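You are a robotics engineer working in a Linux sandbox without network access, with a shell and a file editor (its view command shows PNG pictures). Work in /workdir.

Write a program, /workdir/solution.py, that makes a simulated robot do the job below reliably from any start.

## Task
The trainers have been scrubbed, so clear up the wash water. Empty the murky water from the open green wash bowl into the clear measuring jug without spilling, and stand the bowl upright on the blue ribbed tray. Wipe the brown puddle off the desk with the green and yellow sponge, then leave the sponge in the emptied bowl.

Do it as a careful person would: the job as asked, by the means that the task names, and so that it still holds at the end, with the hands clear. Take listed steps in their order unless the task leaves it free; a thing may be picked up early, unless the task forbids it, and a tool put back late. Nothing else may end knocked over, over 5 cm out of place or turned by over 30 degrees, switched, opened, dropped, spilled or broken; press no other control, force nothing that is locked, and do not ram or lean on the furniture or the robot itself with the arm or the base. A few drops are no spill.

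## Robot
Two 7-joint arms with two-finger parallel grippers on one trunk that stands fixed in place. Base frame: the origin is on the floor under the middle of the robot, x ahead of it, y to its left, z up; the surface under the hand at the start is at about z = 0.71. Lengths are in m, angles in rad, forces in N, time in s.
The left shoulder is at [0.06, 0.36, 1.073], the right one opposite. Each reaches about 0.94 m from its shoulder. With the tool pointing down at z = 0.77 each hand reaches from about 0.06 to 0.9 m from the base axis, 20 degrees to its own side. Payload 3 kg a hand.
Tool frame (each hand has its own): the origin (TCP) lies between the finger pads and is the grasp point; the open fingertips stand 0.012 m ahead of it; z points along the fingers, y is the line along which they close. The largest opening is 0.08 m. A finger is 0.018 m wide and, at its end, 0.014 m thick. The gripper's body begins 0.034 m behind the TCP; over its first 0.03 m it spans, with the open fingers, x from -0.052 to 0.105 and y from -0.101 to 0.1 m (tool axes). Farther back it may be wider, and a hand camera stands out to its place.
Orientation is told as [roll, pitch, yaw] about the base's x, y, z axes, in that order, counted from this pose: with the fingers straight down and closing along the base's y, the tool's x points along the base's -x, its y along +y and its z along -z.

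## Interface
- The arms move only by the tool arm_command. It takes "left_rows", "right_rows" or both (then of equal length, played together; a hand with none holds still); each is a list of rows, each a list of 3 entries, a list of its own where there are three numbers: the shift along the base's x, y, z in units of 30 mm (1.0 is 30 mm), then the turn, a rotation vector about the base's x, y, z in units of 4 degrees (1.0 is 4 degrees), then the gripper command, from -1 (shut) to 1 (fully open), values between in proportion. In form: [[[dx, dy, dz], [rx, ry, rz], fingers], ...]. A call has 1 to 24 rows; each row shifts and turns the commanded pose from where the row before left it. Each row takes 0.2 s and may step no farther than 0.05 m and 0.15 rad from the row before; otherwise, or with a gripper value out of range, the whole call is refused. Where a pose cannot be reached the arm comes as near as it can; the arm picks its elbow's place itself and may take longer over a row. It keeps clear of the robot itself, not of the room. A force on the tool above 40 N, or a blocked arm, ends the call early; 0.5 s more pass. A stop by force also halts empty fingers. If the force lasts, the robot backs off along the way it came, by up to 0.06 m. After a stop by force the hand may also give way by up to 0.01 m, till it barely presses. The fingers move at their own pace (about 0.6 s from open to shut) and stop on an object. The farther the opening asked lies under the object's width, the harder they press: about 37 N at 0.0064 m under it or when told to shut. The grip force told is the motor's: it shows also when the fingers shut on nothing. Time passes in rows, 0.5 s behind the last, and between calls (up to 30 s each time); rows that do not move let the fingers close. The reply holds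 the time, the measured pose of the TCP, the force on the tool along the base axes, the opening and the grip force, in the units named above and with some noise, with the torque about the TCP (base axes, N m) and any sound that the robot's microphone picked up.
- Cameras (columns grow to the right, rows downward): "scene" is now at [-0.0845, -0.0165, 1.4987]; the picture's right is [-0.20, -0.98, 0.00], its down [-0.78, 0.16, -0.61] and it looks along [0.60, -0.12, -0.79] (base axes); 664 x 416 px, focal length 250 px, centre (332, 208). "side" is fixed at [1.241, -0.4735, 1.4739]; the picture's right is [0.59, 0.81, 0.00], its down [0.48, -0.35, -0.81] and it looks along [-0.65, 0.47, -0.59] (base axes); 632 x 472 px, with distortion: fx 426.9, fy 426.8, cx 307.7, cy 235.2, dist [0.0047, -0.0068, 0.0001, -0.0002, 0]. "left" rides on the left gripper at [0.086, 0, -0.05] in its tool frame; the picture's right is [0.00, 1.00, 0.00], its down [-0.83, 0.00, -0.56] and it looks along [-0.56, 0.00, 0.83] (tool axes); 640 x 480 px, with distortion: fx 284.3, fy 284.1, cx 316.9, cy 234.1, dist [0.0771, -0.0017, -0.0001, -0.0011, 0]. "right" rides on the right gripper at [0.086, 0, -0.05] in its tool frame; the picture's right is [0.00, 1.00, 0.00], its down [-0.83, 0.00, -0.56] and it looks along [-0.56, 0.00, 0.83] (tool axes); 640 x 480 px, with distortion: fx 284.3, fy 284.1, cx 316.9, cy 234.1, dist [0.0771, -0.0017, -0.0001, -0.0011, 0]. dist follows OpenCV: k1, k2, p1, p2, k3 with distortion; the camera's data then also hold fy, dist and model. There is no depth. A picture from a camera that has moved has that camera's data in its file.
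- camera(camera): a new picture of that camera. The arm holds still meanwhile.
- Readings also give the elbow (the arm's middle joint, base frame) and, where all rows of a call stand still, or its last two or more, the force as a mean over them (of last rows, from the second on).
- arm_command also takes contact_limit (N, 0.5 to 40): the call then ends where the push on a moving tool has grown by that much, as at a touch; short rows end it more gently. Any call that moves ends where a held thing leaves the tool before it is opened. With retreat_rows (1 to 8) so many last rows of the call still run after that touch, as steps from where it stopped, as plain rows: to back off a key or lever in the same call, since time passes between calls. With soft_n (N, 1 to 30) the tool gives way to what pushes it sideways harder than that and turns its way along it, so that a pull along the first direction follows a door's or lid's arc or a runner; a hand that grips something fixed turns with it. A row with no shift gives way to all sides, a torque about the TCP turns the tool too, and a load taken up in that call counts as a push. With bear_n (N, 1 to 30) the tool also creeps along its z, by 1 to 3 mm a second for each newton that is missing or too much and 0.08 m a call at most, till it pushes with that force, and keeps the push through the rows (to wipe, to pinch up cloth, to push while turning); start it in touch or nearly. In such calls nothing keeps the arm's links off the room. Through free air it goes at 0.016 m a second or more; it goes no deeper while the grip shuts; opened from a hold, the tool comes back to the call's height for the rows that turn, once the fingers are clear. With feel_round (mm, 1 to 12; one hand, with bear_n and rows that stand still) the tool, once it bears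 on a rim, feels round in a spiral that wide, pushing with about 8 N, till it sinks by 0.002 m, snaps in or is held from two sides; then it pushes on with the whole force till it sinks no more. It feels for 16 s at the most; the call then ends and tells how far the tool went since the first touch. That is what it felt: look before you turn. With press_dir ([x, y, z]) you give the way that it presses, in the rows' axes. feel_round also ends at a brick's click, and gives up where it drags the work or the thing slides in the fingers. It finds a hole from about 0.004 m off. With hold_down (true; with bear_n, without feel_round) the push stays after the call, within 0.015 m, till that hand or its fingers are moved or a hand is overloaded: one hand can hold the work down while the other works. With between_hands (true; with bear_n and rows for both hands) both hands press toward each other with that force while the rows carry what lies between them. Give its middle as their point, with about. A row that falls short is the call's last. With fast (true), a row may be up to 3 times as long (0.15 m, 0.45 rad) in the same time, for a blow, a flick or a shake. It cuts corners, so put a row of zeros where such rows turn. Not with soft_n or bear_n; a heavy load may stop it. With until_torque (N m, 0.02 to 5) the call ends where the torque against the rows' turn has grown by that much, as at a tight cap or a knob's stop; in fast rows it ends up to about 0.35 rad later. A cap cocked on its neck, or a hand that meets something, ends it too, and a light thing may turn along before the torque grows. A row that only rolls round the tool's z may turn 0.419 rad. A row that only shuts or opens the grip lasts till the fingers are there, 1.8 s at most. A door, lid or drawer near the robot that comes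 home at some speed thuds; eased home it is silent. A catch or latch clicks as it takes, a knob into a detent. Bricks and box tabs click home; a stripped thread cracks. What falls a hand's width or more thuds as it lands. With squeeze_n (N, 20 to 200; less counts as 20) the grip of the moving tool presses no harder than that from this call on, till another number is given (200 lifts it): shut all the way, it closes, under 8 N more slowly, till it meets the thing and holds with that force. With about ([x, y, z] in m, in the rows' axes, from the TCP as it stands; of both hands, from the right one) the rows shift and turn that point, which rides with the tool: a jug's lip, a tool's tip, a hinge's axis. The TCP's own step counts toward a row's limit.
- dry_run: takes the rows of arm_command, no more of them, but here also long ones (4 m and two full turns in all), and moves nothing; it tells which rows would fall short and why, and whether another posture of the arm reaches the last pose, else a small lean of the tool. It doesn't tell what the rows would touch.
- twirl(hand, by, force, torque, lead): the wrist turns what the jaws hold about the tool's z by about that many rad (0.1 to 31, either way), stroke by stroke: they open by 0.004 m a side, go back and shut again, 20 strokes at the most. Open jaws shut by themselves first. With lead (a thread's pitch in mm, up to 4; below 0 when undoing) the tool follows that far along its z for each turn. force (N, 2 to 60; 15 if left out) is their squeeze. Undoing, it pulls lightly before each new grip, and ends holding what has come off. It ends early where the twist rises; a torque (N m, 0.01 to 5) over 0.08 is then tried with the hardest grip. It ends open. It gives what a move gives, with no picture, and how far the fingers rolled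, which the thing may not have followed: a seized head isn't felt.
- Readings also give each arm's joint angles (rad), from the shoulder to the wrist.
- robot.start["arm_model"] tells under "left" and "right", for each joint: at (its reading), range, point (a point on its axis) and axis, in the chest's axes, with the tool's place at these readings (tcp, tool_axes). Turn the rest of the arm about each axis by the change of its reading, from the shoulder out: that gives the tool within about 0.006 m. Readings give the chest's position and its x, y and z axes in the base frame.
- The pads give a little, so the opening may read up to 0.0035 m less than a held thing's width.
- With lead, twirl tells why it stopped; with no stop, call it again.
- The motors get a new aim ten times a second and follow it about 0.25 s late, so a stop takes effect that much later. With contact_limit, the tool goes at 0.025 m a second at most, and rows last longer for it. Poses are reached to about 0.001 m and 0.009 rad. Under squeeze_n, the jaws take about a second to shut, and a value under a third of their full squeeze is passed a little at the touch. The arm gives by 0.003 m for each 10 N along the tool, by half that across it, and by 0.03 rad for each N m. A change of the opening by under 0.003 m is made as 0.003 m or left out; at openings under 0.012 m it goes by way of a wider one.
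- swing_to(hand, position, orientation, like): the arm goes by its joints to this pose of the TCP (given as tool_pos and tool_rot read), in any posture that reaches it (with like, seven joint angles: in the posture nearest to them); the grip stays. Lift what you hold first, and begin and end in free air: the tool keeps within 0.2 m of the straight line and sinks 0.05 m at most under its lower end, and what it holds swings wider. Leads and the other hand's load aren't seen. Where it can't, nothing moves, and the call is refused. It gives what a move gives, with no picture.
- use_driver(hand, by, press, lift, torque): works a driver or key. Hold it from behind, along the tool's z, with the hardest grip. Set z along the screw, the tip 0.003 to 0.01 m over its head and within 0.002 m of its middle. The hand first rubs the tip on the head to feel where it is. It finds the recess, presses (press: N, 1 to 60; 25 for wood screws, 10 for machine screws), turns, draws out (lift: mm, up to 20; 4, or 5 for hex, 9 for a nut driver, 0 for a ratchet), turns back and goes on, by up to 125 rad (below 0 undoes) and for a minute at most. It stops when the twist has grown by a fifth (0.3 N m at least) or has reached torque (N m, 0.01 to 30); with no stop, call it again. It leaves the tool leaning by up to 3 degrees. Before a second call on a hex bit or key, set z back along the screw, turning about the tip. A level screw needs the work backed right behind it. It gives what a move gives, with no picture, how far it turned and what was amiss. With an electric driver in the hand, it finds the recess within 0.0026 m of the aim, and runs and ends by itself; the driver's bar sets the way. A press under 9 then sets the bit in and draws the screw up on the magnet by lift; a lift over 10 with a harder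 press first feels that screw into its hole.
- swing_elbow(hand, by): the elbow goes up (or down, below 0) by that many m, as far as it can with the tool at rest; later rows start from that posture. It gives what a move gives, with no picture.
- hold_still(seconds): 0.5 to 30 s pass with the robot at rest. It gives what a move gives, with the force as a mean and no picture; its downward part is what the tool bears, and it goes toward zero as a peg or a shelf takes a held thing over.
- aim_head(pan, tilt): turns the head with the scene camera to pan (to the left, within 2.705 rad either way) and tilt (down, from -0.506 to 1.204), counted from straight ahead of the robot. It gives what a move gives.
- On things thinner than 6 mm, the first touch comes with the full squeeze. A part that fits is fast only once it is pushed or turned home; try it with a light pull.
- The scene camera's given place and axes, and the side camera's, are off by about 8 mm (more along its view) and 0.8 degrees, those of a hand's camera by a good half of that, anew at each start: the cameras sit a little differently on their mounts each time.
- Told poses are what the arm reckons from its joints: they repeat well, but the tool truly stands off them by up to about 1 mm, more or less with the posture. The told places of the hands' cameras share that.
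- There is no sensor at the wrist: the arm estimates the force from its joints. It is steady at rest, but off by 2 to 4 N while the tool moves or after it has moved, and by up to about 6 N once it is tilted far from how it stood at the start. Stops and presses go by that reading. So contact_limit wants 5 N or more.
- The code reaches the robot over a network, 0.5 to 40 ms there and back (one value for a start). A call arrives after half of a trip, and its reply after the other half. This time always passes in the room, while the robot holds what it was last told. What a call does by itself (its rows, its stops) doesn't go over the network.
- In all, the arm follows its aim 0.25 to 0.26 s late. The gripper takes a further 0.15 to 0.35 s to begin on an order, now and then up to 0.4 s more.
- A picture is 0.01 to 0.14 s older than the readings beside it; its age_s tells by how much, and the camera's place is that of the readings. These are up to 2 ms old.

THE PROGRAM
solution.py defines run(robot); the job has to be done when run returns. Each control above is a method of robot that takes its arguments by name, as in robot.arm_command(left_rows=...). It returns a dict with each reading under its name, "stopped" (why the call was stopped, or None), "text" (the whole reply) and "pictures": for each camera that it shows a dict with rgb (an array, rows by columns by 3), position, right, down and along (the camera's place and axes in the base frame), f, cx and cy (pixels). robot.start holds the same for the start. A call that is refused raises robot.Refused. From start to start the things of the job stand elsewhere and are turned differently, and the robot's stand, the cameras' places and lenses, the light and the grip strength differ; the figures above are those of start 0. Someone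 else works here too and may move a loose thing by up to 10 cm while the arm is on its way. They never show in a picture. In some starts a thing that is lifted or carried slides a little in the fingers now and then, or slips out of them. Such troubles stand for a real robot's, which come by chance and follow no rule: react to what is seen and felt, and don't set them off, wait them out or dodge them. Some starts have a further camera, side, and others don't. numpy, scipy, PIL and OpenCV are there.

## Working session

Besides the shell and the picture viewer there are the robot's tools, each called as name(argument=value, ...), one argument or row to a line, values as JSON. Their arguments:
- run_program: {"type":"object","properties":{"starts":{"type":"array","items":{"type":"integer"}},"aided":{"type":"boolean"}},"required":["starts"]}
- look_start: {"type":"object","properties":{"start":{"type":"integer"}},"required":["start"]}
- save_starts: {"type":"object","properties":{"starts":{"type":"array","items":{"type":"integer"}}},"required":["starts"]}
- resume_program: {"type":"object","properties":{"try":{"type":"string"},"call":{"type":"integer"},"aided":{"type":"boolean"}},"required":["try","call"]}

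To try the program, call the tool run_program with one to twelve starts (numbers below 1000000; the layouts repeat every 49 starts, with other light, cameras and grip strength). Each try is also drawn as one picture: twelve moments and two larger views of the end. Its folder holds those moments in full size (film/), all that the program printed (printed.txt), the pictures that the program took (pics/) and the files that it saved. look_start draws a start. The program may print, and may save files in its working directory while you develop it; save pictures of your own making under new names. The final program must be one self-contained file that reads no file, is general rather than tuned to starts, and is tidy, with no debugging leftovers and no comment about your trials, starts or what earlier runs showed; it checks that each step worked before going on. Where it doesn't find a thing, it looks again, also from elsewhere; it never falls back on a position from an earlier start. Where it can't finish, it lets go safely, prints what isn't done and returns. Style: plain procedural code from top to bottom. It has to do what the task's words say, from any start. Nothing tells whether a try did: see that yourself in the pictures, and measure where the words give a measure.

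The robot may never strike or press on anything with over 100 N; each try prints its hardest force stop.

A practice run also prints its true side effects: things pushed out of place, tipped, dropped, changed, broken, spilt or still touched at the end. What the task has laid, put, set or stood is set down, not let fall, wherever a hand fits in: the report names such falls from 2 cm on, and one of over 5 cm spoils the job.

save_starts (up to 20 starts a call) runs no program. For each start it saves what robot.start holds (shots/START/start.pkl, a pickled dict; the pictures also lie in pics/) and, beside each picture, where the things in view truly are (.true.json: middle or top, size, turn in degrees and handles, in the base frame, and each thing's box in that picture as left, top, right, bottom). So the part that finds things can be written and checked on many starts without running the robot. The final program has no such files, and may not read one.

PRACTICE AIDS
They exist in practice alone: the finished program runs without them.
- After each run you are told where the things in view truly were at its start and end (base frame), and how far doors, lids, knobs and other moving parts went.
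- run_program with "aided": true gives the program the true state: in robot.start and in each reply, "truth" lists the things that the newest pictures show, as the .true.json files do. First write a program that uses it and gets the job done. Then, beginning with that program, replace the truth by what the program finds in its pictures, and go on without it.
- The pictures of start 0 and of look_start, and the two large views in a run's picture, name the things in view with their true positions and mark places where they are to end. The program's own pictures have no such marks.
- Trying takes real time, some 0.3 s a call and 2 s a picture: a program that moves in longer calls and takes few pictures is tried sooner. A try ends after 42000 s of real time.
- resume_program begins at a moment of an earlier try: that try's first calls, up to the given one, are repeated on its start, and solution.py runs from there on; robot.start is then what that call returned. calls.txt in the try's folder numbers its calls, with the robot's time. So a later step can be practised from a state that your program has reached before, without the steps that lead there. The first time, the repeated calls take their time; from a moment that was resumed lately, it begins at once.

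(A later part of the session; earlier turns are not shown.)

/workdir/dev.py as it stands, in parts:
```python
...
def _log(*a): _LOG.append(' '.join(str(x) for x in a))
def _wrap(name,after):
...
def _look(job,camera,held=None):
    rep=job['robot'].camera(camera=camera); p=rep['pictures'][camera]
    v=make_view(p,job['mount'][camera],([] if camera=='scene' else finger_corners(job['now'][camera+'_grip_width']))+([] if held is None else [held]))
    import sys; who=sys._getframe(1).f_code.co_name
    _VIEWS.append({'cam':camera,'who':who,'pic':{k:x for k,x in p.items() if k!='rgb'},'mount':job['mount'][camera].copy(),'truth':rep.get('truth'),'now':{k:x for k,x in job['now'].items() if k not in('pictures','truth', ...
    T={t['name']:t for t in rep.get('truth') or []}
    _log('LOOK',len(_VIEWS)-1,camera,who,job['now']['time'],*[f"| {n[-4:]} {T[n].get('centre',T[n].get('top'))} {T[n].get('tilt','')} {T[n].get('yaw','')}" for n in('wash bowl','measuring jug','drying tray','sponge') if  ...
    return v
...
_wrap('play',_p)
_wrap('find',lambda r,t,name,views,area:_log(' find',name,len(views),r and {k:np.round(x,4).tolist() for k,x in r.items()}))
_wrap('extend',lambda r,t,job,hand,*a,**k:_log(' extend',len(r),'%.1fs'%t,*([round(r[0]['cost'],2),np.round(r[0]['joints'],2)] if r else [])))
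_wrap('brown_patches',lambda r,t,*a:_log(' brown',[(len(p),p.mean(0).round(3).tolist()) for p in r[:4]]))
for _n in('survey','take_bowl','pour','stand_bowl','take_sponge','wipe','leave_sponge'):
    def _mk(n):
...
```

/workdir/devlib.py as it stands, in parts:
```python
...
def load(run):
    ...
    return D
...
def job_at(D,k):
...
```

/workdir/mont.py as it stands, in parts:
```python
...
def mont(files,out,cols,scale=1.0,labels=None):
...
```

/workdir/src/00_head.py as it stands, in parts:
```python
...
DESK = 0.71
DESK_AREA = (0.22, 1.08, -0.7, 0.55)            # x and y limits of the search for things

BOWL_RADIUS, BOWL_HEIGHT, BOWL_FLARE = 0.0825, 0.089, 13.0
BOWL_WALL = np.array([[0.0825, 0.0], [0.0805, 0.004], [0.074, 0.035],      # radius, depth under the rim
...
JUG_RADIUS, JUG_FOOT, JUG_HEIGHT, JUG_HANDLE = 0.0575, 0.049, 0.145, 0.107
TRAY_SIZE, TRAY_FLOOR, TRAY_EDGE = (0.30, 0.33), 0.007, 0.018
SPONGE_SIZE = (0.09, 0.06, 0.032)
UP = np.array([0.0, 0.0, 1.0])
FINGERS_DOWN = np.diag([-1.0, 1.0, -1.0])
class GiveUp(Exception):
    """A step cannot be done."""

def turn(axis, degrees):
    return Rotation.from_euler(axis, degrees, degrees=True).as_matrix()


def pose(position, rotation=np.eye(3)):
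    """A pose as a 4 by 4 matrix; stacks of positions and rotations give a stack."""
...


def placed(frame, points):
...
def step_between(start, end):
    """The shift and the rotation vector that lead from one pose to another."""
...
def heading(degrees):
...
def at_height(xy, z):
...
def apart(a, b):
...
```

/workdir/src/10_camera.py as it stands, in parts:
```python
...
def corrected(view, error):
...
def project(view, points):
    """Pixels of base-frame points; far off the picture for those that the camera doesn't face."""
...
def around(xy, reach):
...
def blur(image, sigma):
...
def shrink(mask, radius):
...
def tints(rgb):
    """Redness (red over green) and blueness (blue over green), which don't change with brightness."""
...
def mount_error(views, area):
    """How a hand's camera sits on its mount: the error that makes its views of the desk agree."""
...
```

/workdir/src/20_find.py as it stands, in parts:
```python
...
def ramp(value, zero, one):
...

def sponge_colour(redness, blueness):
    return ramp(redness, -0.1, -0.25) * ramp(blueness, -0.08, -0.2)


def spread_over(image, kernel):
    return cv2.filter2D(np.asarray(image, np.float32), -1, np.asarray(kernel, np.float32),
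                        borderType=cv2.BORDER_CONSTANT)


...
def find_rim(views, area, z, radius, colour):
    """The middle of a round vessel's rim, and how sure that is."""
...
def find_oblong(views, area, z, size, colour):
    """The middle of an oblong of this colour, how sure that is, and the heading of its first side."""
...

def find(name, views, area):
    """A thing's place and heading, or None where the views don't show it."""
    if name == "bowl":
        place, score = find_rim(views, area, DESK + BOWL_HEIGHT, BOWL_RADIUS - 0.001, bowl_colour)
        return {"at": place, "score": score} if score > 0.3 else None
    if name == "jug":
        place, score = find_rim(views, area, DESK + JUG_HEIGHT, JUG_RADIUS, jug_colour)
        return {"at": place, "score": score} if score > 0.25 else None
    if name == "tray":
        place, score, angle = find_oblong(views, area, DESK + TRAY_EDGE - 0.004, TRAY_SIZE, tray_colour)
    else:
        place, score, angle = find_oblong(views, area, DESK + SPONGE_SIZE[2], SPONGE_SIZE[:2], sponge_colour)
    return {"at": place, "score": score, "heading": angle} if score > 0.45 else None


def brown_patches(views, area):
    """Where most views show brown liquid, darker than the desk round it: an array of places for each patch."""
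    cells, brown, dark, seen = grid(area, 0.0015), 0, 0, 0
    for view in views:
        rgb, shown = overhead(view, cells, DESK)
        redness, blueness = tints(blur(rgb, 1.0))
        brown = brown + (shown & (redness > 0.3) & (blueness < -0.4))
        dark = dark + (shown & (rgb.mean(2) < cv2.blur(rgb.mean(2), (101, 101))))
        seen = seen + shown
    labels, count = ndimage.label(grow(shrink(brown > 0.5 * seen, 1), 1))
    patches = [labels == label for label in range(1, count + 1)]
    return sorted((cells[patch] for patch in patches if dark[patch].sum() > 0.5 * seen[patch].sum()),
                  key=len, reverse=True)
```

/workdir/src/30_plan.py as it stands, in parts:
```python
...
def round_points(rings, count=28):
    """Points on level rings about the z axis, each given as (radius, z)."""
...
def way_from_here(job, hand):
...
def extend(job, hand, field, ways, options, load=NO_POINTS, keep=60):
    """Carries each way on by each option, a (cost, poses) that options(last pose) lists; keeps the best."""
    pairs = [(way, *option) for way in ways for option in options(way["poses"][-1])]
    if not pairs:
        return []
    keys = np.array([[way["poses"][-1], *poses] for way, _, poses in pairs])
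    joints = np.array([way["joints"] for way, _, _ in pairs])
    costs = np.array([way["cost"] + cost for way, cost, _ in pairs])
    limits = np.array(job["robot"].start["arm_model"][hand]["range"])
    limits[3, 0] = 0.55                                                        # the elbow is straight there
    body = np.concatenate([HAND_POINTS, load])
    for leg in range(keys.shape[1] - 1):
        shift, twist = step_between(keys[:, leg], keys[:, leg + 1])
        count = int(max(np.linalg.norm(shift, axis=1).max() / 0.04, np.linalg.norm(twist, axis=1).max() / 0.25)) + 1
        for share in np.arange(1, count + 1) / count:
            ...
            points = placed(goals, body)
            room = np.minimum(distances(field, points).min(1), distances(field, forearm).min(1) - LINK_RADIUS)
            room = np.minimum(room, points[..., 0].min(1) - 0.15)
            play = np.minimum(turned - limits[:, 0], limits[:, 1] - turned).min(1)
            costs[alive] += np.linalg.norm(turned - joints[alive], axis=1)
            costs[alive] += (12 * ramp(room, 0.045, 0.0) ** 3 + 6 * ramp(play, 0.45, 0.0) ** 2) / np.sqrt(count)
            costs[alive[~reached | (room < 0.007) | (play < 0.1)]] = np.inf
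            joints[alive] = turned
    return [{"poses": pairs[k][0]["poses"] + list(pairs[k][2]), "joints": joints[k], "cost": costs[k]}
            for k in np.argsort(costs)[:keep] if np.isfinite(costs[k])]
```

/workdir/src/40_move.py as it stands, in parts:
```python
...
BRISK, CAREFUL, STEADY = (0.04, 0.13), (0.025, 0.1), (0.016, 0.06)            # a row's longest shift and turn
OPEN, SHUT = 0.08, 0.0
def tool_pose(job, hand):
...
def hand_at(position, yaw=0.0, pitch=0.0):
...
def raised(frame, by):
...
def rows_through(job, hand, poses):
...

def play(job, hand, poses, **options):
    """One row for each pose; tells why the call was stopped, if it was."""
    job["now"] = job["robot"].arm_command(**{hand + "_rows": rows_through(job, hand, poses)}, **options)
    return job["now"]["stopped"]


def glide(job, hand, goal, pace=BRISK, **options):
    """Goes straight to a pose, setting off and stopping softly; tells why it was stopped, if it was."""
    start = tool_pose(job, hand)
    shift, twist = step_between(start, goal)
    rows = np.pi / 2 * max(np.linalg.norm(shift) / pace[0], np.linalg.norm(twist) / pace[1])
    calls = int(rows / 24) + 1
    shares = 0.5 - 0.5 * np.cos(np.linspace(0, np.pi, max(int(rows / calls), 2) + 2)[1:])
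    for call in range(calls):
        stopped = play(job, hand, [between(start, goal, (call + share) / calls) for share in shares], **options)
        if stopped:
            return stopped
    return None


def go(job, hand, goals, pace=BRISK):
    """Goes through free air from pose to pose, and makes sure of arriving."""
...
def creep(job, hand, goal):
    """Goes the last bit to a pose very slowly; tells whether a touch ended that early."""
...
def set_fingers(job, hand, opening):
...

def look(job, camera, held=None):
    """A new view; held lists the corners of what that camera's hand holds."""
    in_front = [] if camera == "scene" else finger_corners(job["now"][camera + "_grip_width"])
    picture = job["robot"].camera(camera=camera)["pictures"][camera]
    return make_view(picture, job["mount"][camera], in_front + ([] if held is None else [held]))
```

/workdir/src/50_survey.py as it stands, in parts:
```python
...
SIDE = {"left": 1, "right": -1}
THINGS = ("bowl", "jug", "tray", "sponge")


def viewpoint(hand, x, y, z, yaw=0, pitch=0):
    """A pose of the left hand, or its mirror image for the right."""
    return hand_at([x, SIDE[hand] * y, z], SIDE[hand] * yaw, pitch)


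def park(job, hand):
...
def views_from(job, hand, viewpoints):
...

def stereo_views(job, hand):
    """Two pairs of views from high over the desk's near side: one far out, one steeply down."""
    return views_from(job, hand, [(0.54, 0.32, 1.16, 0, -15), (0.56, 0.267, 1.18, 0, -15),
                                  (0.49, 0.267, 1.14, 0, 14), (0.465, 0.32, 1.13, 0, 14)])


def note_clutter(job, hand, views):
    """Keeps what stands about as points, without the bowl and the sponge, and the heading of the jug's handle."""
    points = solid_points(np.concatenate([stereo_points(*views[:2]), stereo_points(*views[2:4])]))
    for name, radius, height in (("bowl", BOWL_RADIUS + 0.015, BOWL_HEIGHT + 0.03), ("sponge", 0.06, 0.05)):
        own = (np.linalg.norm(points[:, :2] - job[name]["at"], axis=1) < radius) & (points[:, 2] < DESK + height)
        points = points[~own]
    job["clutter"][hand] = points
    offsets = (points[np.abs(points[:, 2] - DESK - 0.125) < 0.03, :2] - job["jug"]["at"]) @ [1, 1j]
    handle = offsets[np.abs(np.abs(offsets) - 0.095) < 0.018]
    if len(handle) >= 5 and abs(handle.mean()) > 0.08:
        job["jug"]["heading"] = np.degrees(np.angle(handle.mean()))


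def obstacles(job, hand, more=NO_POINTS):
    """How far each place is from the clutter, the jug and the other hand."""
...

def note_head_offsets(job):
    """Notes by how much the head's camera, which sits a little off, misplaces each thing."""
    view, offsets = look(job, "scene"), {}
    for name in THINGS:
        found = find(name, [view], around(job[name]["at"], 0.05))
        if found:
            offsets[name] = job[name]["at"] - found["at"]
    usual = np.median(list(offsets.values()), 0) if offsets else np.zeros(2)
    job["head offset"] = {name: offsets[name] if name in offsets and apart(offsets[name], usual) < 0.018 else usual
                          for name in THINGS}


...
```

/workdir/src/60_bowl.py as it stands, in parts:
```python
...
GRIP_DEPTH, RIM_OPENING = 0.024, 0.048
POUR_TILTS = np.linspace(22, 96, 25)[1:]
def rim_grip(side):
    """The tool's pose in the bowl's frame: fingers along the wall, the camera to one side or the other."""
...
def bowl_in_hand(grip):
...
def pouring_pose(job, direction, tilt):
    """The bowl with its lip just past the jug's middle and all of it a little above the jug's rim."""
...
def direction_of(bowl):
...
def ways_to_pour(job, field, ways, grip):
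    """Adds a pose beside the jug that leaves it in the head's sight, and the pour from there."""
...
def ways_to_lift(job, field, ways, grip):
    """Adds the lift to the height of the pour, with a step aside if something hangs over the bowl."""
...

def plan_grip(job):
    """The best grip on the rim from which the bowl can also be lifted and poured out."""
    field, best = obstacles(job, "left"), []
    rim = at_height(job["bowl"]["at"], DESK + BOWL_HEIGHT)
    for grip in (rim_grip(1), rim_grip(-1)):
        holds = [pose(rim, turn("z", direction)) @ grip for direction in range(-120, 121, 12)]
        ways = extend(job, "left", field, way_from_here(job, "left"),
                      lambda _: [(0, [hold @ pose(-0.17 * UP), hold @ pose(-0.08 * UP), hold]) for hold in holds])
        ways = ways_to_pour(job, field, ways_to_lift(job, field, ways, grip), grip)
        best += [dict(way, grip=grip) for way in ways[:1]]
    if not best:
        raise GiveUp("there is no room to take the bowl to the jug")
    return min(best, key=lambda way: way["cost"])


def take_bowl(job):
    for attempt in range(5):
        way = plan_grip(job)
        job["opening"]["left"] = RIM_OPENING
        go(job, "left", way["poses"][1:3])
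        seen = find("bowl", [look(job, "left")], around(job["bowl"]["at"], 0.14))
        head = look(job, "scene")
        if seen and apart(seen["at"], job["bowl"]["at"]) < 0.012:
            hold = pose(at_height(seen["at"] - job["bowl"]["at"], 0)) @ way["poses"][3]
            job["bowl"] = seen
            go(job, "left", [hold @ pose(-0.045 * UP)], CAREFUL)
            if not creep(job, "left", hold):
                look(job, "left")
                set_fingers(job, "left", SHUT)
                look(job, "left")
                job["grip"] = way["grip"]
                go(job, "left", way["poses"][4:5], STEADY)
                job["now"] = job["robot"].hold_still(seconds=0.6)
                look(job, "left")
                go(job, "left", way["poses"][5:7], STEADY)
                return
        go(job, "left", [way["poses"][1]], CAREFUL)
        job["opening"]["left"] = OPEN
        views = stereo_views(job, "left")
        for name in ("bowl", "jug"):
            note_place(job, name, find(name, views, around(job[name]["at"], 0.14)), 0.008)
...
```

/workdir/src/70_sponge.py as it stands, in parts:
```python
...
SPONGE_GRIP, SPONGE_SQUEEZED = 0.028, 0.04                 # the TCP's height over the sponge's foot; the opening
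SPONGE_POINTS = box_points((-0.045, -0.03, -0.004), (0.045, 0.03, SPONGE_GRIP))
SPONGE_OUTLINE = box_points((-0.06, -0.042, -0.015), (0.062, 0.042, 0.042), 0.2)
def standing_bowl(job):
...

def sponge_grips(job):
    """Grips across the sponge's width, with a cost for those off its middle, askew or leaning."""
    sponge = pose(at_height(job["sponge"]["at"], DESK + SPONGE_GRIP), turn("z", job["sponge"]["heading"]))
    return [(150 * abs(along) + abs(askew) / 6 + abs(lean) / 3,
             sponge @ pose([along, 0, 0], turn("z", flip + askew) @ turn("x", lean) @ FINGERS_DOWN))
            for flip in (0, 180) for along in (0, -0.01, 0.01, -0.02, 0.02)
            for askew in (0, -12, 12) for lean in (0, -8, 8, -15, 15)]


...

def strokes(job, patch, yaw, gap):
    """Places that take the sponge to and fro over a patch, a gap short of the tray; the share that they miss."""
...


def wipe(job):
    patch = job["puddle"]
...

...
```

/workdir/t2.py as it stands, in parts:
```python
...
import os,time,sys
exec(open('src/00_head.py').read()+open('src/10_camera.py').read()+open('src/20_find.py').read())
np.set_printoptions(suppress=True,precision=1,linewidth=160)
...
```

View /workdir/v/a.png

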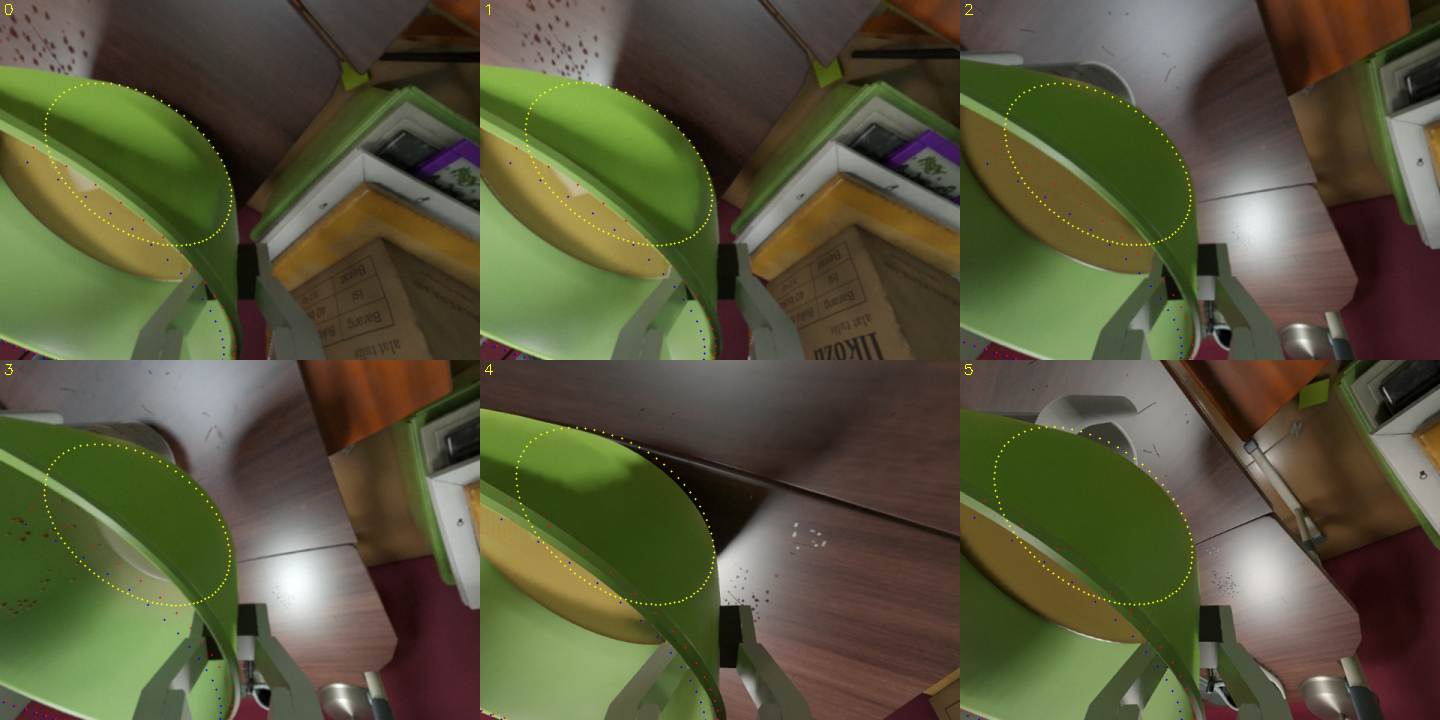

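```bash
cd /workdir && python3 - <<'EOF'
def sub(f,a,b):
    s=open(f).read(); assert a in s,(f,a[:50]); open(f,'w').write(s.replace(a,b))
def between(f,start,end,new):
    s=open(f).read(); i=s.index(start); j=s.index(end,i) if end else len(s); open(f,'w').write(s[:i]+new+s[j:])
sub('src/00_head.py','''def turn(axis''','''class Slipped(Exception):
    """What a hand held is gone from its fingers."""


def turn(axis''')
# ---- find
between('src/20_find.py','def sponge_colour','def spread_over','''def sponge_green(redness, blueness):
    return ramp(redness, -0.1, -0.25) * ramp(blueness, -0.08, -0.2) * ramp(redness - blueness, 0.3, 0.15)


def sponge_yellow(redness, blueness):
    return ramp(blueness, -0.3, -0.45) * ramp(np.abs(redness - 0.12), 0.22, 0.14)


''')
between('src/20_find.py','def find(name','def brown_patches','''def find(name, views, area, floor=DESK):
    """A thing's place, and its heading if it is oblong; None where the views don't show it."""
    if name == "bowl":
        place, score = find_rim(views, area, floor + BOWL_HEIGHT, BOWL_RADIUS - 0.001, bowl_colour)
        return {"at": place} if score > 0.3 else None
    if name == "jug":
        place, score = find_rim(views, area, floor + JUG_HEIGHT, JUG_RADIUS, jug_colour)
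        return {"at": place} if score > 0.25 else None
    height, size, colour = {"tray": (TRAY_EDGE, TRAY_SIZE, tray_colour),
                            "sponge": (SPONGE_SIZE[2], SPONGE_SIZE[:2], sponge_green),
                            "upturned sponge": (SPONGE_SIZE[2], SPONGE_SIZE[:2], sponge_yellow)}[name]
    place, score, angle = find_oblong(views, area, floor + height, size, colour)
    return {"at": place, "heading": float(angle)} if score > 0.45 else None


''')
# ---- plan
sub('src/30_plan.py','''    """Carries each way on by each option, a (cost, poses) that options(last pose) lists; keeps the best."""
    pairs = [(way, *option) for way in ways for option in options(way["poses"][-1])]
''','''    """Carries each way on by each option, a (cost, poses) that options(last pose) lists; keeps the best.

    Long turns of the joints, joints near their limits and nearness to obstacles add to the cost."""
    pairs = [(dict(way, choice=choice), *option) for way in ways
             for choice, option in enumerate(options(way["poses"][-1]))]
''')
sub('src/30_plan.py','''    return [{"poses": pairs[k][0]["poses"] + list(pairs[k][2]), "joints": joints[k], "cost": costs[k]}''','''    return [dict(pairs[k][0], poses=pairs[k][0]["poses"] + list(pairs[k][2]), joints=joints[k], cost=costs[k])''')
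# ---- move
between('src/40_move.py','def play(','def glide','''def grips_something(job, hand):
    return job["now"][hand + "_grasp_force"] > 2 and job["now"][hand + "_grip_width"] > 0.0015


def play(job, hand, poses, **options):
    """One row for each pose; tells why the call was stopped, if it was. Goes on if a held thing only shifted."""
    for _ in range(5):
        job["now"] = job["robot"].arm_command(**{hand + "_rows": rows_through(job, hand, poses)}, **options)
        if hand in job["way back"] and not grips_something(job, hand):
            raise Slipped
        if "left the tool" not in (job["now"]["stopped"] or ""):
            break
        shifts, twists = step_between(tool_pose(job, hand)[None], np.array(poses))
        poses = poses[(np.linalg.norm(shifts, axis=1) + 0.3 * np.linalg.norm(twists, axis=1)).argmin():]
    return job["now"]["stopped"]


''')
sub('src/40_move.py','''def look(job''','''def release(job, hand, opening):
    job["way back"].pop(hand, None)
    set_fingers(job, hand, opening)


def look(job''')
# ---- survey
between('src/50_survey.py','def note_head_offsets',None,'''def on_tray(job, place, margin):
    return np.all(np.abs((place - job["tray"]["at"]) @ turn("z", job["tray"]["heading"])[:2, :2])
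                  < np.array(TRAY_SIZE) / 2 - margin)


def floor_under(job, place):
    return DESK + TRAY_FLOOR * ("tray" in job and on_tray(job, place, 0.02))


def find_again(job, name, views):
    """Looks for a thing round its last place."""
    last = job[name]["at"]
    floor = DESK if name == "tray" else floor_under(job, last)
    found = find(name, views, around(last, 0.14), floor)
    if name == "sponge" and not found and job["sponge fell"]:
        return find("upturned sponge", views, around(last, 0.14), floor)
    return found


def search(job, name, hand, views=()):
    """Finds a thing in the views, round its last place or anywhere; failing that, from other places."""
    for places in ([], LOOKOUTS[:2], LOOKOUTS[2:]):
        if places:
            views = views_from(job, hand, places)
            park(job, hand)
        found = views and (name in job and find_again(job, name, views) or find(name, views, DESK_AREA))
        if found:
            return found
    raise GiveUp(f"the {name} is not to be seen")


def seen_by_head(job, name):
    found = find_again(job, name, [look(job, "scene")])
    return found and dict(found, at=found["at"] + job["head offset"][name])


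def note_place(job, name, found, tolerance):
    """Takes over a thing's new place if it differs from the last one; tells whether it does."""
    moved = apart(found["at"], job[name]["at"]) > tolerance
    if moved:
        job[name] = found
    return moved


def note_head_offsets(job):
    """Notes by how much the head's camera, which sits a little off, misplaces each thing."""
    view, offsets = look(job, "scene"), {}
    for name in THINGS:
        found = find(name, [view], around(job[name]["at"], 0.05))
        if found:
            offsets[name] = job[name]["at"] - found["at"]
    usual = np.median(list(offsets.values()), 0) if offsets else np.zeros(2)
    job["head offset"] = {name: offsets[name] if name in offsets and apart(offsets[name], usual) < 0.018 else usual
                          for name in THINGS}


def search_puddle(job, views):
    for places in ([], LOOKOUTS[:2], LOOKOUTS[2:]):
        if places:
            views = views_from(job, "right", places)
            park(job, "right")
        patches = brown_patches(views, WIPING_AREA)
        if patches and len(patches[0]) > 200:
            return patches[0]
    raise GiveUp("the puddle is not to be seen")


def survey(job):
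    """Lets each hand look the desk over, which also shows how its camera sits, and notes what is where."""
    job["now"] = job["robot"].aim_head(pan=0.0, tilt=0.88)
    park(job, "right")
    views = {}
    for hand in SIDE:
        views[hand] = stereo_views(job, hand) + views_from(job, hand, TURNED_VIEWPOINTS)
        park(job, hand)
        job["mount"][hand] = mount_error(views[hand][1:2] + views[hand][4:], (0.3, 0.95, -0.5, 0.4))
        views[hand] = [corrected(view, job["mount"][hand]) for view in views[hand]]
    both = views["left"][1:] + views["right"][1:]
    for name in THINGS:
        job[name] = search(job, name, "right" if name == "sponge" else "left", both)
    job["puddle"] = search_puddle(job, both)
    for hand in SIDE:
        note_clutter(job, hand, views[hand])
    note_head_offsets(job)


def look_again(job, hand, names):
    """Renews the places of these things and the clutter, with an empty hand that ends parked."""
    job["opening"][hand] = OPEN
    views = stereo_views(job, hand)
    park(job, hand)
    for name in names:
        note_place(job, name, search(job, name, hand, views), 0.008 if name == "jug" else 0.0)
    note_clutter(job, hand, views)

''')
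between('src/50_survey.py','def stereo_views','def note_clutter','''def stereo_views(job, hand):
    return views_from(job, hand, STEREO_VIEWPOINTS)


''')
sub('src/50_survey.py','''THINGS = ("bowl", "jug", "tray", "sponge")
''','''THINGS = ("bowl", "jug", "tray", "sponge")
# x, y, z, yaw and pitch of the left hand, all well above what stands on the desk
STEREO_VIEWPOINTS = [(0.54, 0.32, 1.16, 0, -15), (0.56, 0.267, 1.18, 0, -15),
                     (0.49, 0.267, 1.14, 0, 14), (0.465, 0.32, 1.13, 0, 14)]
TURNED_VIEWPOINTS = [(0.55, 0.18, 1.0, 0, 0), (0.6, 0.22, 1.0, -90, 0), (0.65, 0.18, 1.04, -170, 0)]
LOOKOUTS = [(0.55, 0.3, 1.18, -90, 0), (0.62, 0.36, 1.1, -30, 0), (0.42, 0.3, 1.2, -20, 5), (0.62, 0.25, 1.15, 60, 0)]
''')
sub('src/00_head.py','''BOWL_RADIUS, BOWL_HEIGHT''','''WIPING_AREA = (0.25, 0.95, -0.65, 0.35)

BOWL_RADIUS, BOWL_HEIGHT''')
sub('src/00_head.py','''things

WIPING''','''things
WIPING''')
# ---- bowl
between('src/60_bowl.py','def plan_grip',None,'''def plan_grip(job):
    """The best grip on the rim from which the bowl can also be lifted and, if it is full, poured out."""
    field, best = obstacles(job, "left"), []
    rim = at_height(job["bowl"]["at"], floor_under(job, job["bowl"]["at"]) + BOWL_HEIGHT)
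    for grip in (rim_grip(1), rim_grip(-1)):
        holds = [pose(rim, turn("z", direction)) @ grip for direction in range(-156, 157, 12)]
        ways = extend(job, "left", field, way_from_here(job, "left"),
                      lambda _: [(0, [hold @ pose(-0.17 * UP), hold @ pose(-0.08 * UP), hold]) for hold in holds])
        ways = ways_to_lift(job, field, ways, grip)
        if not job["poured"]:
            ways = ways_to_pour(job, field, ways, grip)
        best += [dict(way, grip=grip) for way in ways[:1]]
    return min(best, key=lambda way: way["cost"], default=None)


def rim_in_fingers(job, view):
    """How the held bowl lies off the meant grip, as its rim shows in the hand's camera: a pose in the tool's frame."""
    tool = tool_pose(job, "left")
    rim = placed(np.linalg.inv(job["meant grip"]), round_points([(BOWL_RADIUS - 0.0015, -0.001)], 180))
    along_v, along_u = np.gradient(blur(np.log(view["rgb"] + 20.0), 1.5), axis=(0, 1))
    edges = ((along_u + 1j * along_v) ** 2).sum(2)
    edges *= shrink(view["clear"], 3) / (np.abs(edges) + 0.015 ** 2)
    edges = blur(edges.real, 5) + 1j * blur(edges.imag, 5)
    slides, rolls = np.mgrid[-0.008:0.0281:0.001, -12:12.1:1.5].reshape(2, -1)
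    shifts = pose(slides[:, None] * UP, turn("y", rolls[:, None]))
    pixels = project(view, placed(tool @ shifts, rim)) @ [1, 1j]
    across = 1j * (np.roll(pixels, -1, 1) - np.roll(pixels, 1, 1))
    fit = ndimage.map_coordinates(edges, [pixels.imag, pixels.real], order=1) * np.exp(-2j * np.angle(across))
    scores = (fit.real * np.minimum(np.abs(across), 20)).sum(1) * (1 - (rolls / 30) ** 2)
    return shifts[scores.argmax()]


def note_grip(job, view):
    """Allows for the bowl having slid in the fingers since they shut; tells whether that changes the grip."""
    slid = rim_in_fingers(job, view) @ np.linalg.inv(job["rim at first"])
    grip = job["meant grip"] @ np.linalg.inv(slid)
    shift, twist = step_between(job["grip"], grip)
    changed = np.linalg.norm(shift) > 0.0025 or np.linalg.norm(twist) > 0.05
    if changed:
        job["grip"] = grip
    return changed


def take_bowl(job):
    for _ in range(5):
        way = plan_grip(job)
        if way:
            high, above, hold, *lift = way["poses"][1:7]
            job["opening"]["left"] = RIM_OPENING
            go(job, "left", [high, above])
            seen, jug = find_again(job, "bowl", [look(job, "left")]), seen_by_head(job, "jug")
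            jug_moved = jug and apart(jug["at"], job["jug"]["at"]) > 0.015
            if seen and apart(seen["at"], job["bowl"]["at"]) < 0.012 and not jug_moved:
                nearer = pose(at_height(seen["at"] - job["bowl"]["at"], 0))
                hold, job["bowl"] = nearer @ hold, seen
                go(job, "left", [hold @ pose(-0.045 * UP)], CAREFUL)
                if not creep(job, "left", hold):
                    set_fingers(job, "left", SHUT)
                    if grips_something(job, "left") and job["now"]["left_grip_width"] < 0.012:
                        job["meant grip"] = job["grip"] = way["grip"]
                        job["rim at first"] = rim_in_fingers(job, look(job, "left"))
                        job["way back"]["left"] = [hold] + [nearer @ step for step in lift]
                        go(job, "left", job["way back"]["left"][1:], STEADY)
                        return
                    set_fingers(job, "left", RIM_OPENING)
            go(job, "left", [above, high], CAREFUL)
        look_again(job, "left", ("bowl", "jug"))
    raise GiveUp("the bowl could not be taken")


def water_share(view):
    """The share of a view that has the water's colour."""
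    redness, blueness = tints(blur(view["rgb"], 2))
    return float(np.mean((np.abs(redness - 0.12) < 0.16) & (blueness < -0.4)))


def tilt_bowl(job, direction, tilts):
    poses = [pouring_pose(job, direction, tilt) @ job["grip"] for tilt in tilts]
    stopped = play(job, "left", poses)
    if stopped or np.linalg.norm(step_between(tool_pose(job, "left"), poses[-1])[1]) > 0.15:
        raise GiveUp(f"the bowl could not be tilted ({stopped or 'out of reach'})")


def line_up_with_jug(job):
    """Brings the lip over the jug, tilted short of pouring; gives the direction and the pose beside the jug."""
    hidden = False
    for _ in range(6):
        start = tool_pose(job, "left")
        for way in ways_to_pour(job, obstacles(job, "left"), way_from_here(job, "left"), job["grip"]):
            rows = rows_through(job, "left", way["poses"][1:])
            if "left hand would fall short" not in job["robot"].dry_run(left_rows=rows):
                break
        else:
            raise GiveUp("the jug is out of reach")
        beside = way["poses"][1]
        direction = direction_of(beside @ np.linalg.inv(job["grip"]))
        go(job, "left", [beside], STEADY)
        seen = seen_by_head(job, "jug")
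        if not seen and not hidden:
            go(job, "left", [start], STEADY)
            hidden = not note_place(job, "jug", seen_by_head(job, "jug") or search(job, "jug", "right"), 0.008)
            continue
        if seen and note_place(job, "jug", seen, 0.006):
            continue
        note_grip(job, look(job, "left"))
        go(job, "left", [pouring_pose(job, direction, 0) @ job["grip"]], STEADY)
        tilt_bowl(job, direction, np.linspace(0, 22, 11)[1:])
        seen = seen_by_head(job, "jug")
        if not seen or apart(seen["at"], job["jug"]["at"]) < 0.015:
            if note_grip(job, look(job, "left")):
                go(job, "left", [pouring_pose(job, direction, 22) @ job["grip"]], STEADY)
            return direction, beside
        tilt_bowl(job, direction, np.linspace(22, 0, 11)[1:])
        go(job, "left", [beside], STEADY)
    raise GiveUp("the jug doesn't stay in its place")


def pour(job):
    """Pours in one brisk sweep, since a slow stream runs down the bowl's wall."""
    direction, beside = line_up_with_jug(job)
    tilt_bowl(job, direction, POUR_TILTS)
    tilt_bowl(job, direction, np.linspace(96, 102, 4)[1:])
    job["now"] = job["robot"].hold_still(seconds=2.0)
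    tilt_bowl(job, direction, np.linspace(102, 0, 25)[1:])
    go(job, "left", [beside], CAREFUL)
    job["poured"] = True
    note_grip(job, look(job, "left"))


def ways_to_tray(job):
    rim = at_height(job["tray"]["at"], DESK + TRAY_FLOOR + BOWL_HEIGHT)
    places = [rim] + [rim + 0.035 * heading(angle) for angle in range(0, 360, 60)]
    stands = [(40 * apart(place, rim) + 80 * max(0.25 - apart(place, job["puddle"].mean(0)), 0),
               pose(place, turn("z", direction)) @ job["grip"]) for place in places for direction in range(0, 360, 20)]

    def spots(tool):
        return [(cost, [raised(stand, tool[2, 3] - stand[2, 3]), raised(stand, 0.04), stand]) for cost, stand in stands]

    return extend(job, "left", obstacles(job, "left"), way_from_here(job, "left"), spots, bowl_in_hand(job["grip"]))


def set_bowl_down(job, stand):
    """Lowers the bowl till it stands, lets go and draws the hand out."""
    go(job, "left", [raised(stand, 0.02)], CAREFUL)
    creep(job, "left", raised(stand, -0.012))
    job["bowl"] = {"at": (tool_pose(job, "left") @ np.linalg.inv(job["grip"]))[:2, 3]}
    release(job, "left", RIM_OPENING)
    go(job, "left", [tool_pose(job, "left") @ pose(-0.08 * UP)], CAREFUL)


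def stand_bowl(job):
    for _ in range(4):
        ways = ways_to_tray(job)
        if not ways:
            raise GiveUp("the tray is out of reach")
        above, low, stand = ways[0]["poses"][1:]
        go(job, "left", [above], CAREFUL)
        if not note_place(job, "tray", seen_by_head(job, "tray") or search(job, "tray", "right"), 0.025):
            break
    go(job, "left", [low], CAREFUL)
    bowl = stand @ np.linalg.inv(job["grip"])
    note_grip(job, look(job, "left"))
    set_bowl_down(job, bowl @ job["grip"])
    job["head offset"]["bowl"] = job["head offset"]["tray"]
    seen = find_again(job, "bowl", [look(job, "left")])
    go(job, "left", [raised(tool_pose(job, "left"), 0.15)])
    job["opening"]["left"] = OPEN
    park(job, "left")
    job["bowl"] = seen or search(job, "bowl", "left")
    if not on_tray(job, job["bowl"]["at"], 0.06):
        raise GiveUp("the bowl doesn't stand on the tray")

''')
# ---- sponge
between('src/70_sponge.py','def sponge_grips','def strokes','''def ways_to_sponge(job):
    """Grips across the sponge's width; those off its middle, askew or leaning are for tight places."""
    at = job["sponge"]["at"]
    sponge = pose(at_height(at, floor_under(job, at) + SPONGE_GRIP), turn("z", job["sponge"]["heading"]))
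    holds = [(150 * abs(along) + abs(askew) / 6 + abs(lean) / 3,
              sponge @ pose([along, 0, 0], turn("z", flip + askew) @ turn("x", lean) @ FINGERS_DOWN))
             for flip in (0, 180) for along in (0, -0.01, 0.01, -0.02, 0.02)
             for askew in (0, -12, 12) for lean in (0, -8, 8, -15, 15)]
    return extend(job, "right", obstacles(job, "right", standing_bowl(job)), way_from_here(job, "right"),
                  lambda _: [(cost, [raised(hold, 0.2), raised(hold, 0.09), hold]) for cost, hold in holds])


def take_sponge(job):
    for _ in range(5):
        look_again(job, "right", ("sponge",))
        ways = ways_to_sponge(job)
        if not ways:
            continue
        high, above, hold = ways[0]["poses"][1:]
        go(job, "right", [high, above])
        seen = find_again(job, "sponge", [look(job, "right")])
        if seen and apart(seen["at"], job["sponge"]["at"]) < 0.012:
            hold, job["sponge"] = pose(at_height(seen["at"] - job["sponge"]["at"], 0)) @ hold, seen
            go(job, "right", [raised(hold, 0.045)], CAREFUL)
            if not creep(job, "right", hold):
                set_fingers(job, "right", SPONGE_SQUEEZED)
                if grips_something(job, "right"):
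                    job["way back"]["right"] = [hold, raised(hold, 0.2)]
                    go(job, "right", [raised(hold, 0.04)], CAREFUL)
                    return
                set_fingers(job, "right", OPEN)
        go(job, "right", [high], CAREFUL)
    raise GiveUp("the sponge could not be taken")


''')
between('src/70_sponge.py','def wipe',None,'''def plan_wipe(job, patch, gap):
    """The way to the patch, no higher than need be, and the heading and track for wiping it."""
    tool, plans, options = tool_pose(job, "right"), [], []
    for yaw in job["tray"]["heading"] + np.arange(0, 360, 15):
        track, missed = strokes(job, patch, yaw, gap)
        outermost = track[(track @ heading(yaw + np.arange(45, 360, 90))[:, :2].T).argmax(0)]
        lows = [hand_at(at_height(place, DESK + SPONGE_GRIP - 0.004), yaw) for place in (track[0], *outermost)]
        for height in (0.06, 0.13, 0.2):
            above = raised(lows[0], height)
            plans.append((yaw, track))
            options.append((150 * missed, [raised(tool, max(above[2, 3] - tool[2, 3], 0)), above, *lows]))
    ways = extend(job, "right", obstacles(job, "right", standing_bowl(job)), way_from_here(job, "right"),
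                  lambda _: options, SPONGE_POINTS)
    if not ways:
        raise GiveUp("there is no room to wipe")
    return ways[0]["poses"][1:4], *plans[ways[0]["choice"]]


def brown_remains(job, yaw):
    """What is left of the puddle, seen from above it, past the held sponge."""
    middle = job["puddle"].mean(0)
    go(job, "right", [raised(tool_pose(job, "right"), 0.1),
                      hand_at(at_height(middle, DESK + 0.24), yaw) @ pose([-0.035, 0, 0])], CAREFUL)
    reach = np.abs(job["puddle"] - middle).max() + 0.05
    return brown_patches([look(job, "right", SPONGE_OUTLINE)], around(middle, reach))


def wipe(job):
    patch = job["puddle"]
    for attempt in range(4):
        for name in ("jug", "tray"):
            note_place(job, name, seen_by_head(job, name) or job[name], 0.02)
        (*carry, low), yaw, track = plan_wipe(job, patch, 0.004 - 0.006 * attempt)
        go(job, "right", [*carry, raised(low, 0.01)], CAREFUL)
        play(job, "right", [tool_pose(job, "right")] * 6, bear_n=6)
        for first in range(0, len(track), 24):
            level = tool_pose(job, "right")[2, 3]
            if play(job, "right", [hand_at(at_height(place, level), yaw) for place in track[first:first + 24]], bear_n=6):
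                break
        remains = brown_remains(job, yaw)
        if not remains:
            return
        patch = np.concatenate(remains)
    print("Not done: some of the puddle may be left")


def sponge_is_in_bowl(job, views):
    area, floor = around(job["bowl"]["at"], 0.04), floor_under(job, job["bowl"]["at"]) + 0.008
    return any(find(name, views, area, floor) for name in ("sponge", "upturned sponge"))


def leave_sponge(job):
    """Lowers the sponge into the bowl till the hand's body is just above the rim, and lets go."""
    note_place(job, "bowl", seen_by_head(job, "bowl") or search(job, "bowl", "left"), 0.012)
    for _ in range(4):
        rim = at_height(job["bowl"]["at"], floor_under(job, job["bowl"]["at"]) + BOWL_HEIGHT)
        tool, lowest = tool_pose(job, "right"), [hand_at(rim - 0.03 * UP, yaw) for yaw in range(-90, 181, 15)]
        rise = raised(tool, max(rim[2] + 0.08 - tool[2, 3], 0))
        ways = extend(job, "right", obstacles(job, "right"), way_from_here(job, "right"),
                      lambda _: [(0, [rise, raised(low, 0.11), low]) for low in lowest])
        if not ways:
            raise GiveUp("the bowl is out of the right hand's reach")
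        _, _, above, low = ways[0]["poses"]
        go(job, "right", [rise, above], CAREFUL)
        if not note_place(job, "bowl", seen_by_head(job, "bowl") or job["bowl"], 0.012):
            break
    go(job, "right", [raised(low, 0.03)], CAREFUL)
    creep(job, "right", low)
    release(job, "right", 0.072)
    go(job, "right", [raised(low, 0.17)], CAREFUL)
    views = [look(job, "right")]
    park(job, "right")
    if not sponge_is_in_bowl(job, views) and not sponge_is_in_bowl(job, views_from(job, "right", LOOKOUTS[2:3])):
        raise GiveUp("the sponge is not to be seen in the bowl")

''')
open('src/90_run.py','w').write('''
# ---------------------------------------------------------------- the job

def recover(job, hand):
    """After a slip: draws the hand up and out, and notes where to look for the thing."""
    tool = tool_pose(job, hand)
    release(job, hand, RIM_OPENING if hand == "left" else OPEN)
    go(job, hand, [raised(tool, max(DESK + 0.25 - tool[2, 3], 0.05))], CAREFUL)
    if hand == "left":
        job["bowl"] = {"at": (tool @ np.linalg.inv(job["grip"]))[:2, 3]}
        look_again(job, hand, ("bowl", "jug"))
    else:
        job["sponge"], job["sponge fell"] = dict(job["sponge"], at=tool[:2, 3]), True
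        park(job, hand)


def put_back(job):
    """Sets what a hand still holds down where it came from, or right below if that fails, and lets go."""
    for hand, (stand, *way) in list(job["way back"].items()):
        try:
            try:
                level = pose(tool_pose(job, hand)[:3, 3], way[-1][:3, :3])
                go(job, hand, [raised(tool_pose(job, hand), 0.08), raised(level, 0.08), *way[::-1], raised(stand, 0.02)], STEADY)
            except GiveUp:
                pass
            here = tool_pose(job, hand)
            creep(job, hand, raised(here, stand[2, 3] - here[2, 3] - 0.003))
        except (Slipped, job["robot"].Refused):
            pass
        release(job, hand, RIM_OPENING if hand == "left" else 0.072)
        glide(job, hand, tool_pose(job, hand) @ pose(-0.12 * UP), CAREFUL)


def run(robot):
    job = {"robot": robot, "now": robot.start, "opening": {"left": OPEN, "right": OPEN}, "way back": {},
           "mount": {camera: np.zeros(6) for camera in ("scene", "left", "right")}, "clutter": {},
           "poured": False, "sponge fell": False}
    steps = [("emptying the bowl into the jug", "left", take_bowl, pour),
             ("standing the bowl on the tray", "left", take_bowl, stand_bowl),
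             ("wiping up the puddle", "right", take_sponge, wipe),
             ("leaving the sponge in the bowl", "right", take_sponge, leave_sponge)]
    try:
        survey(job)
        for _ in range(len(steps) + 6):
            _, hand, take, use = steps[0]
            try:
                if hand not in job["way back"]:
                    take(job)
                use(job)
                steps.pop(0)
            except Slipped:
                recover(job, hand)
                if use is leave_sponge and sponge_is_in_bowl(job, views_from(job, hand, LOOKOUTS[2:3])):
                    steps.pop(0)
            if not steps:
                return
        raise GiveUp("things keep slipping out of the fingers")
    except (GiveUp, robot.Refused) as trouble:
        put_back(job)
        print(f"Not done: {', '.join(step[0] for step in steps)}; {trouble}")
''')
s=open('dev.py').read()
s=s.replace("lambda r,t,name,views,area:","lambda r,t,name,views,*a:").replace("'grip':job.get('grip')","'grip':job.get('meant grip'),'used':job.get('grip')")
s=s.replace("'leave_sponge'):","'leave_sponge','recover','put_back','look_again'):")
s=s.replace("_wrap('brown_patches'","""_wrap('find_rim',lambda r,t,*a:_log('   rim score %.2f'%r[1]))
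_wrap('find_oblong',lambda r,t,*a:_log('   oblong score %.2f'%r[1]))
_wrap('rim_in_fingers',lambda r,t,*a:_log(' rim_in_fingers slide %.0f roll %.1f'%(r[2,3]*1000,np.degrees(np.arcsin(r[0,2])))))
_wrap('brown_patches'""")
open('dev.py','w').write(s)
EOF
./build.sh dev
cat > t7.py <<'EOF'
from devlib import *
import sys
for run in sorted(glob.glob(f'runs/{sys.argv[1]}*')):
    D=load(run[5:]); s=''
    for k,v in enumerate(D['views']):
        if v['cam']=='left' and v['now']['left_grasp_force']>10:
            j=job_at(D,k); j['meant grip']=D['job'].get('meant grip',D['job']['grip']); V=view(D,k); r=rim_in_fingers(j,V)
            s+=' %d:(%.0f,%.1f) w%.2f'%(k,r[2,3]*1000,np.degrees(np.arcsin(r[0,2])),water_share(V))
    print(run[5:],s)
EOF
python3 t7.py 016; python3 t7.py 015
```

```text
1207 solution.py
016_start0  18:(3,0.0) w0.15 19:(4,-1.5) w0.15 20:(6,-1.5) w0.12 22:(8,-3.0) w0.04 23:(7,-1.5) w0.00
016_start101  18:(3,0.0) w0.14 19:(4,0.0) w0.13 20:(4,-1.5) w0.15 22:(4,-1.5) w0.09 23:(5,-1.5) w0.00
016_start102  18:(3,0.0) w0.12 19:(3,0.0) w0.12 20:(3,0.0) w0.10 22:(3,0.0) w0.03 23:(2,1.5) w0.02
016_start103  18:(-1,0.0) w0.08 19:(2,0.0) w0.08 20:(3,3.0) w0.09 22:(0,0.0) w0.03 23:(1,1.5) w0.00
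016_start104  18:(3,-1.5) w0.12 19:(1,0.0) w0.11 20:(2,0.0) w0.13 22:(2,-1.5) w0.07 23:(2,-1.5) w0.00
016_start105  18:(1,0.0) w0.12 19:(2,1.5) w0.12 20:(2,0.0) w0.05 22:(2,0.0) w0.01 23:(3,0.0) w0.00
016_start65  18:(-2,1.5) w0.15 19:(-1,1.5) w0.14 20:(-1,1.5) w0.12 22:(-1,1.5) w0.05 23:(-1,1.5) w0.00
016_start85  18:(0,0.0) w0.16 19:(2,0.0) w0.14 20:(1,1.5) w0.10 22:(1,1.5) w0.04 23:(1,1.5) w0.00
015_start0  18:(2,-1.5) w0.16 19:(2,-1.5) w0.15 20:(3,-1.5) w0.11 22:(3,-1.5) w0.04 23:(3,-1.5) w0.00
015_start57  18:(1,-1.5) w0.23 19:(4,-1.5) w0.19 20:(3,0.0) w0.18 22:(4,-1.5) w0.10 23:(2,0.0) w0.00
015_start65  18:(-1,1.5) w0.15 19:(0,1.5) w0.13 20:(-1,1.5) w0.11 22:(0,0.0) w0.05 23:(0,0.0) w0.00 25:(0,0.0) w0.00
015_start85  18:(-1,0.0) w0.11 19:(0,0.0) w0.12 20:(0,0.0) w0.10 22:(1,0.0) w0.04 23:(1,1.5) w0.00
```

```bash
cd /workdir && cat > t6.py <<'EOF'
from devlib import *
ims=[]
for r,ks in(('016_start101',(22,23,25)),('015_start57',(22,23,25))):
    D=load(r)
    for k in ks: ims.append(cv2.imread(D['views'][k]['file']))
mont(ims,'v/a.png',3,0.7)
EOF
python3 t6.py; wc -l src/*
```

```text
   69 src/00_head.py
  175 src/10_camera.py
  126 src/20_find.py
  118 src/30_plan.py
   91 src/40_move.py
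  152 src/50_survey.py
  232 src/60_bowl.py
  140 src/70_sponge.py
   60 src/90_run.py
 1163 total
```

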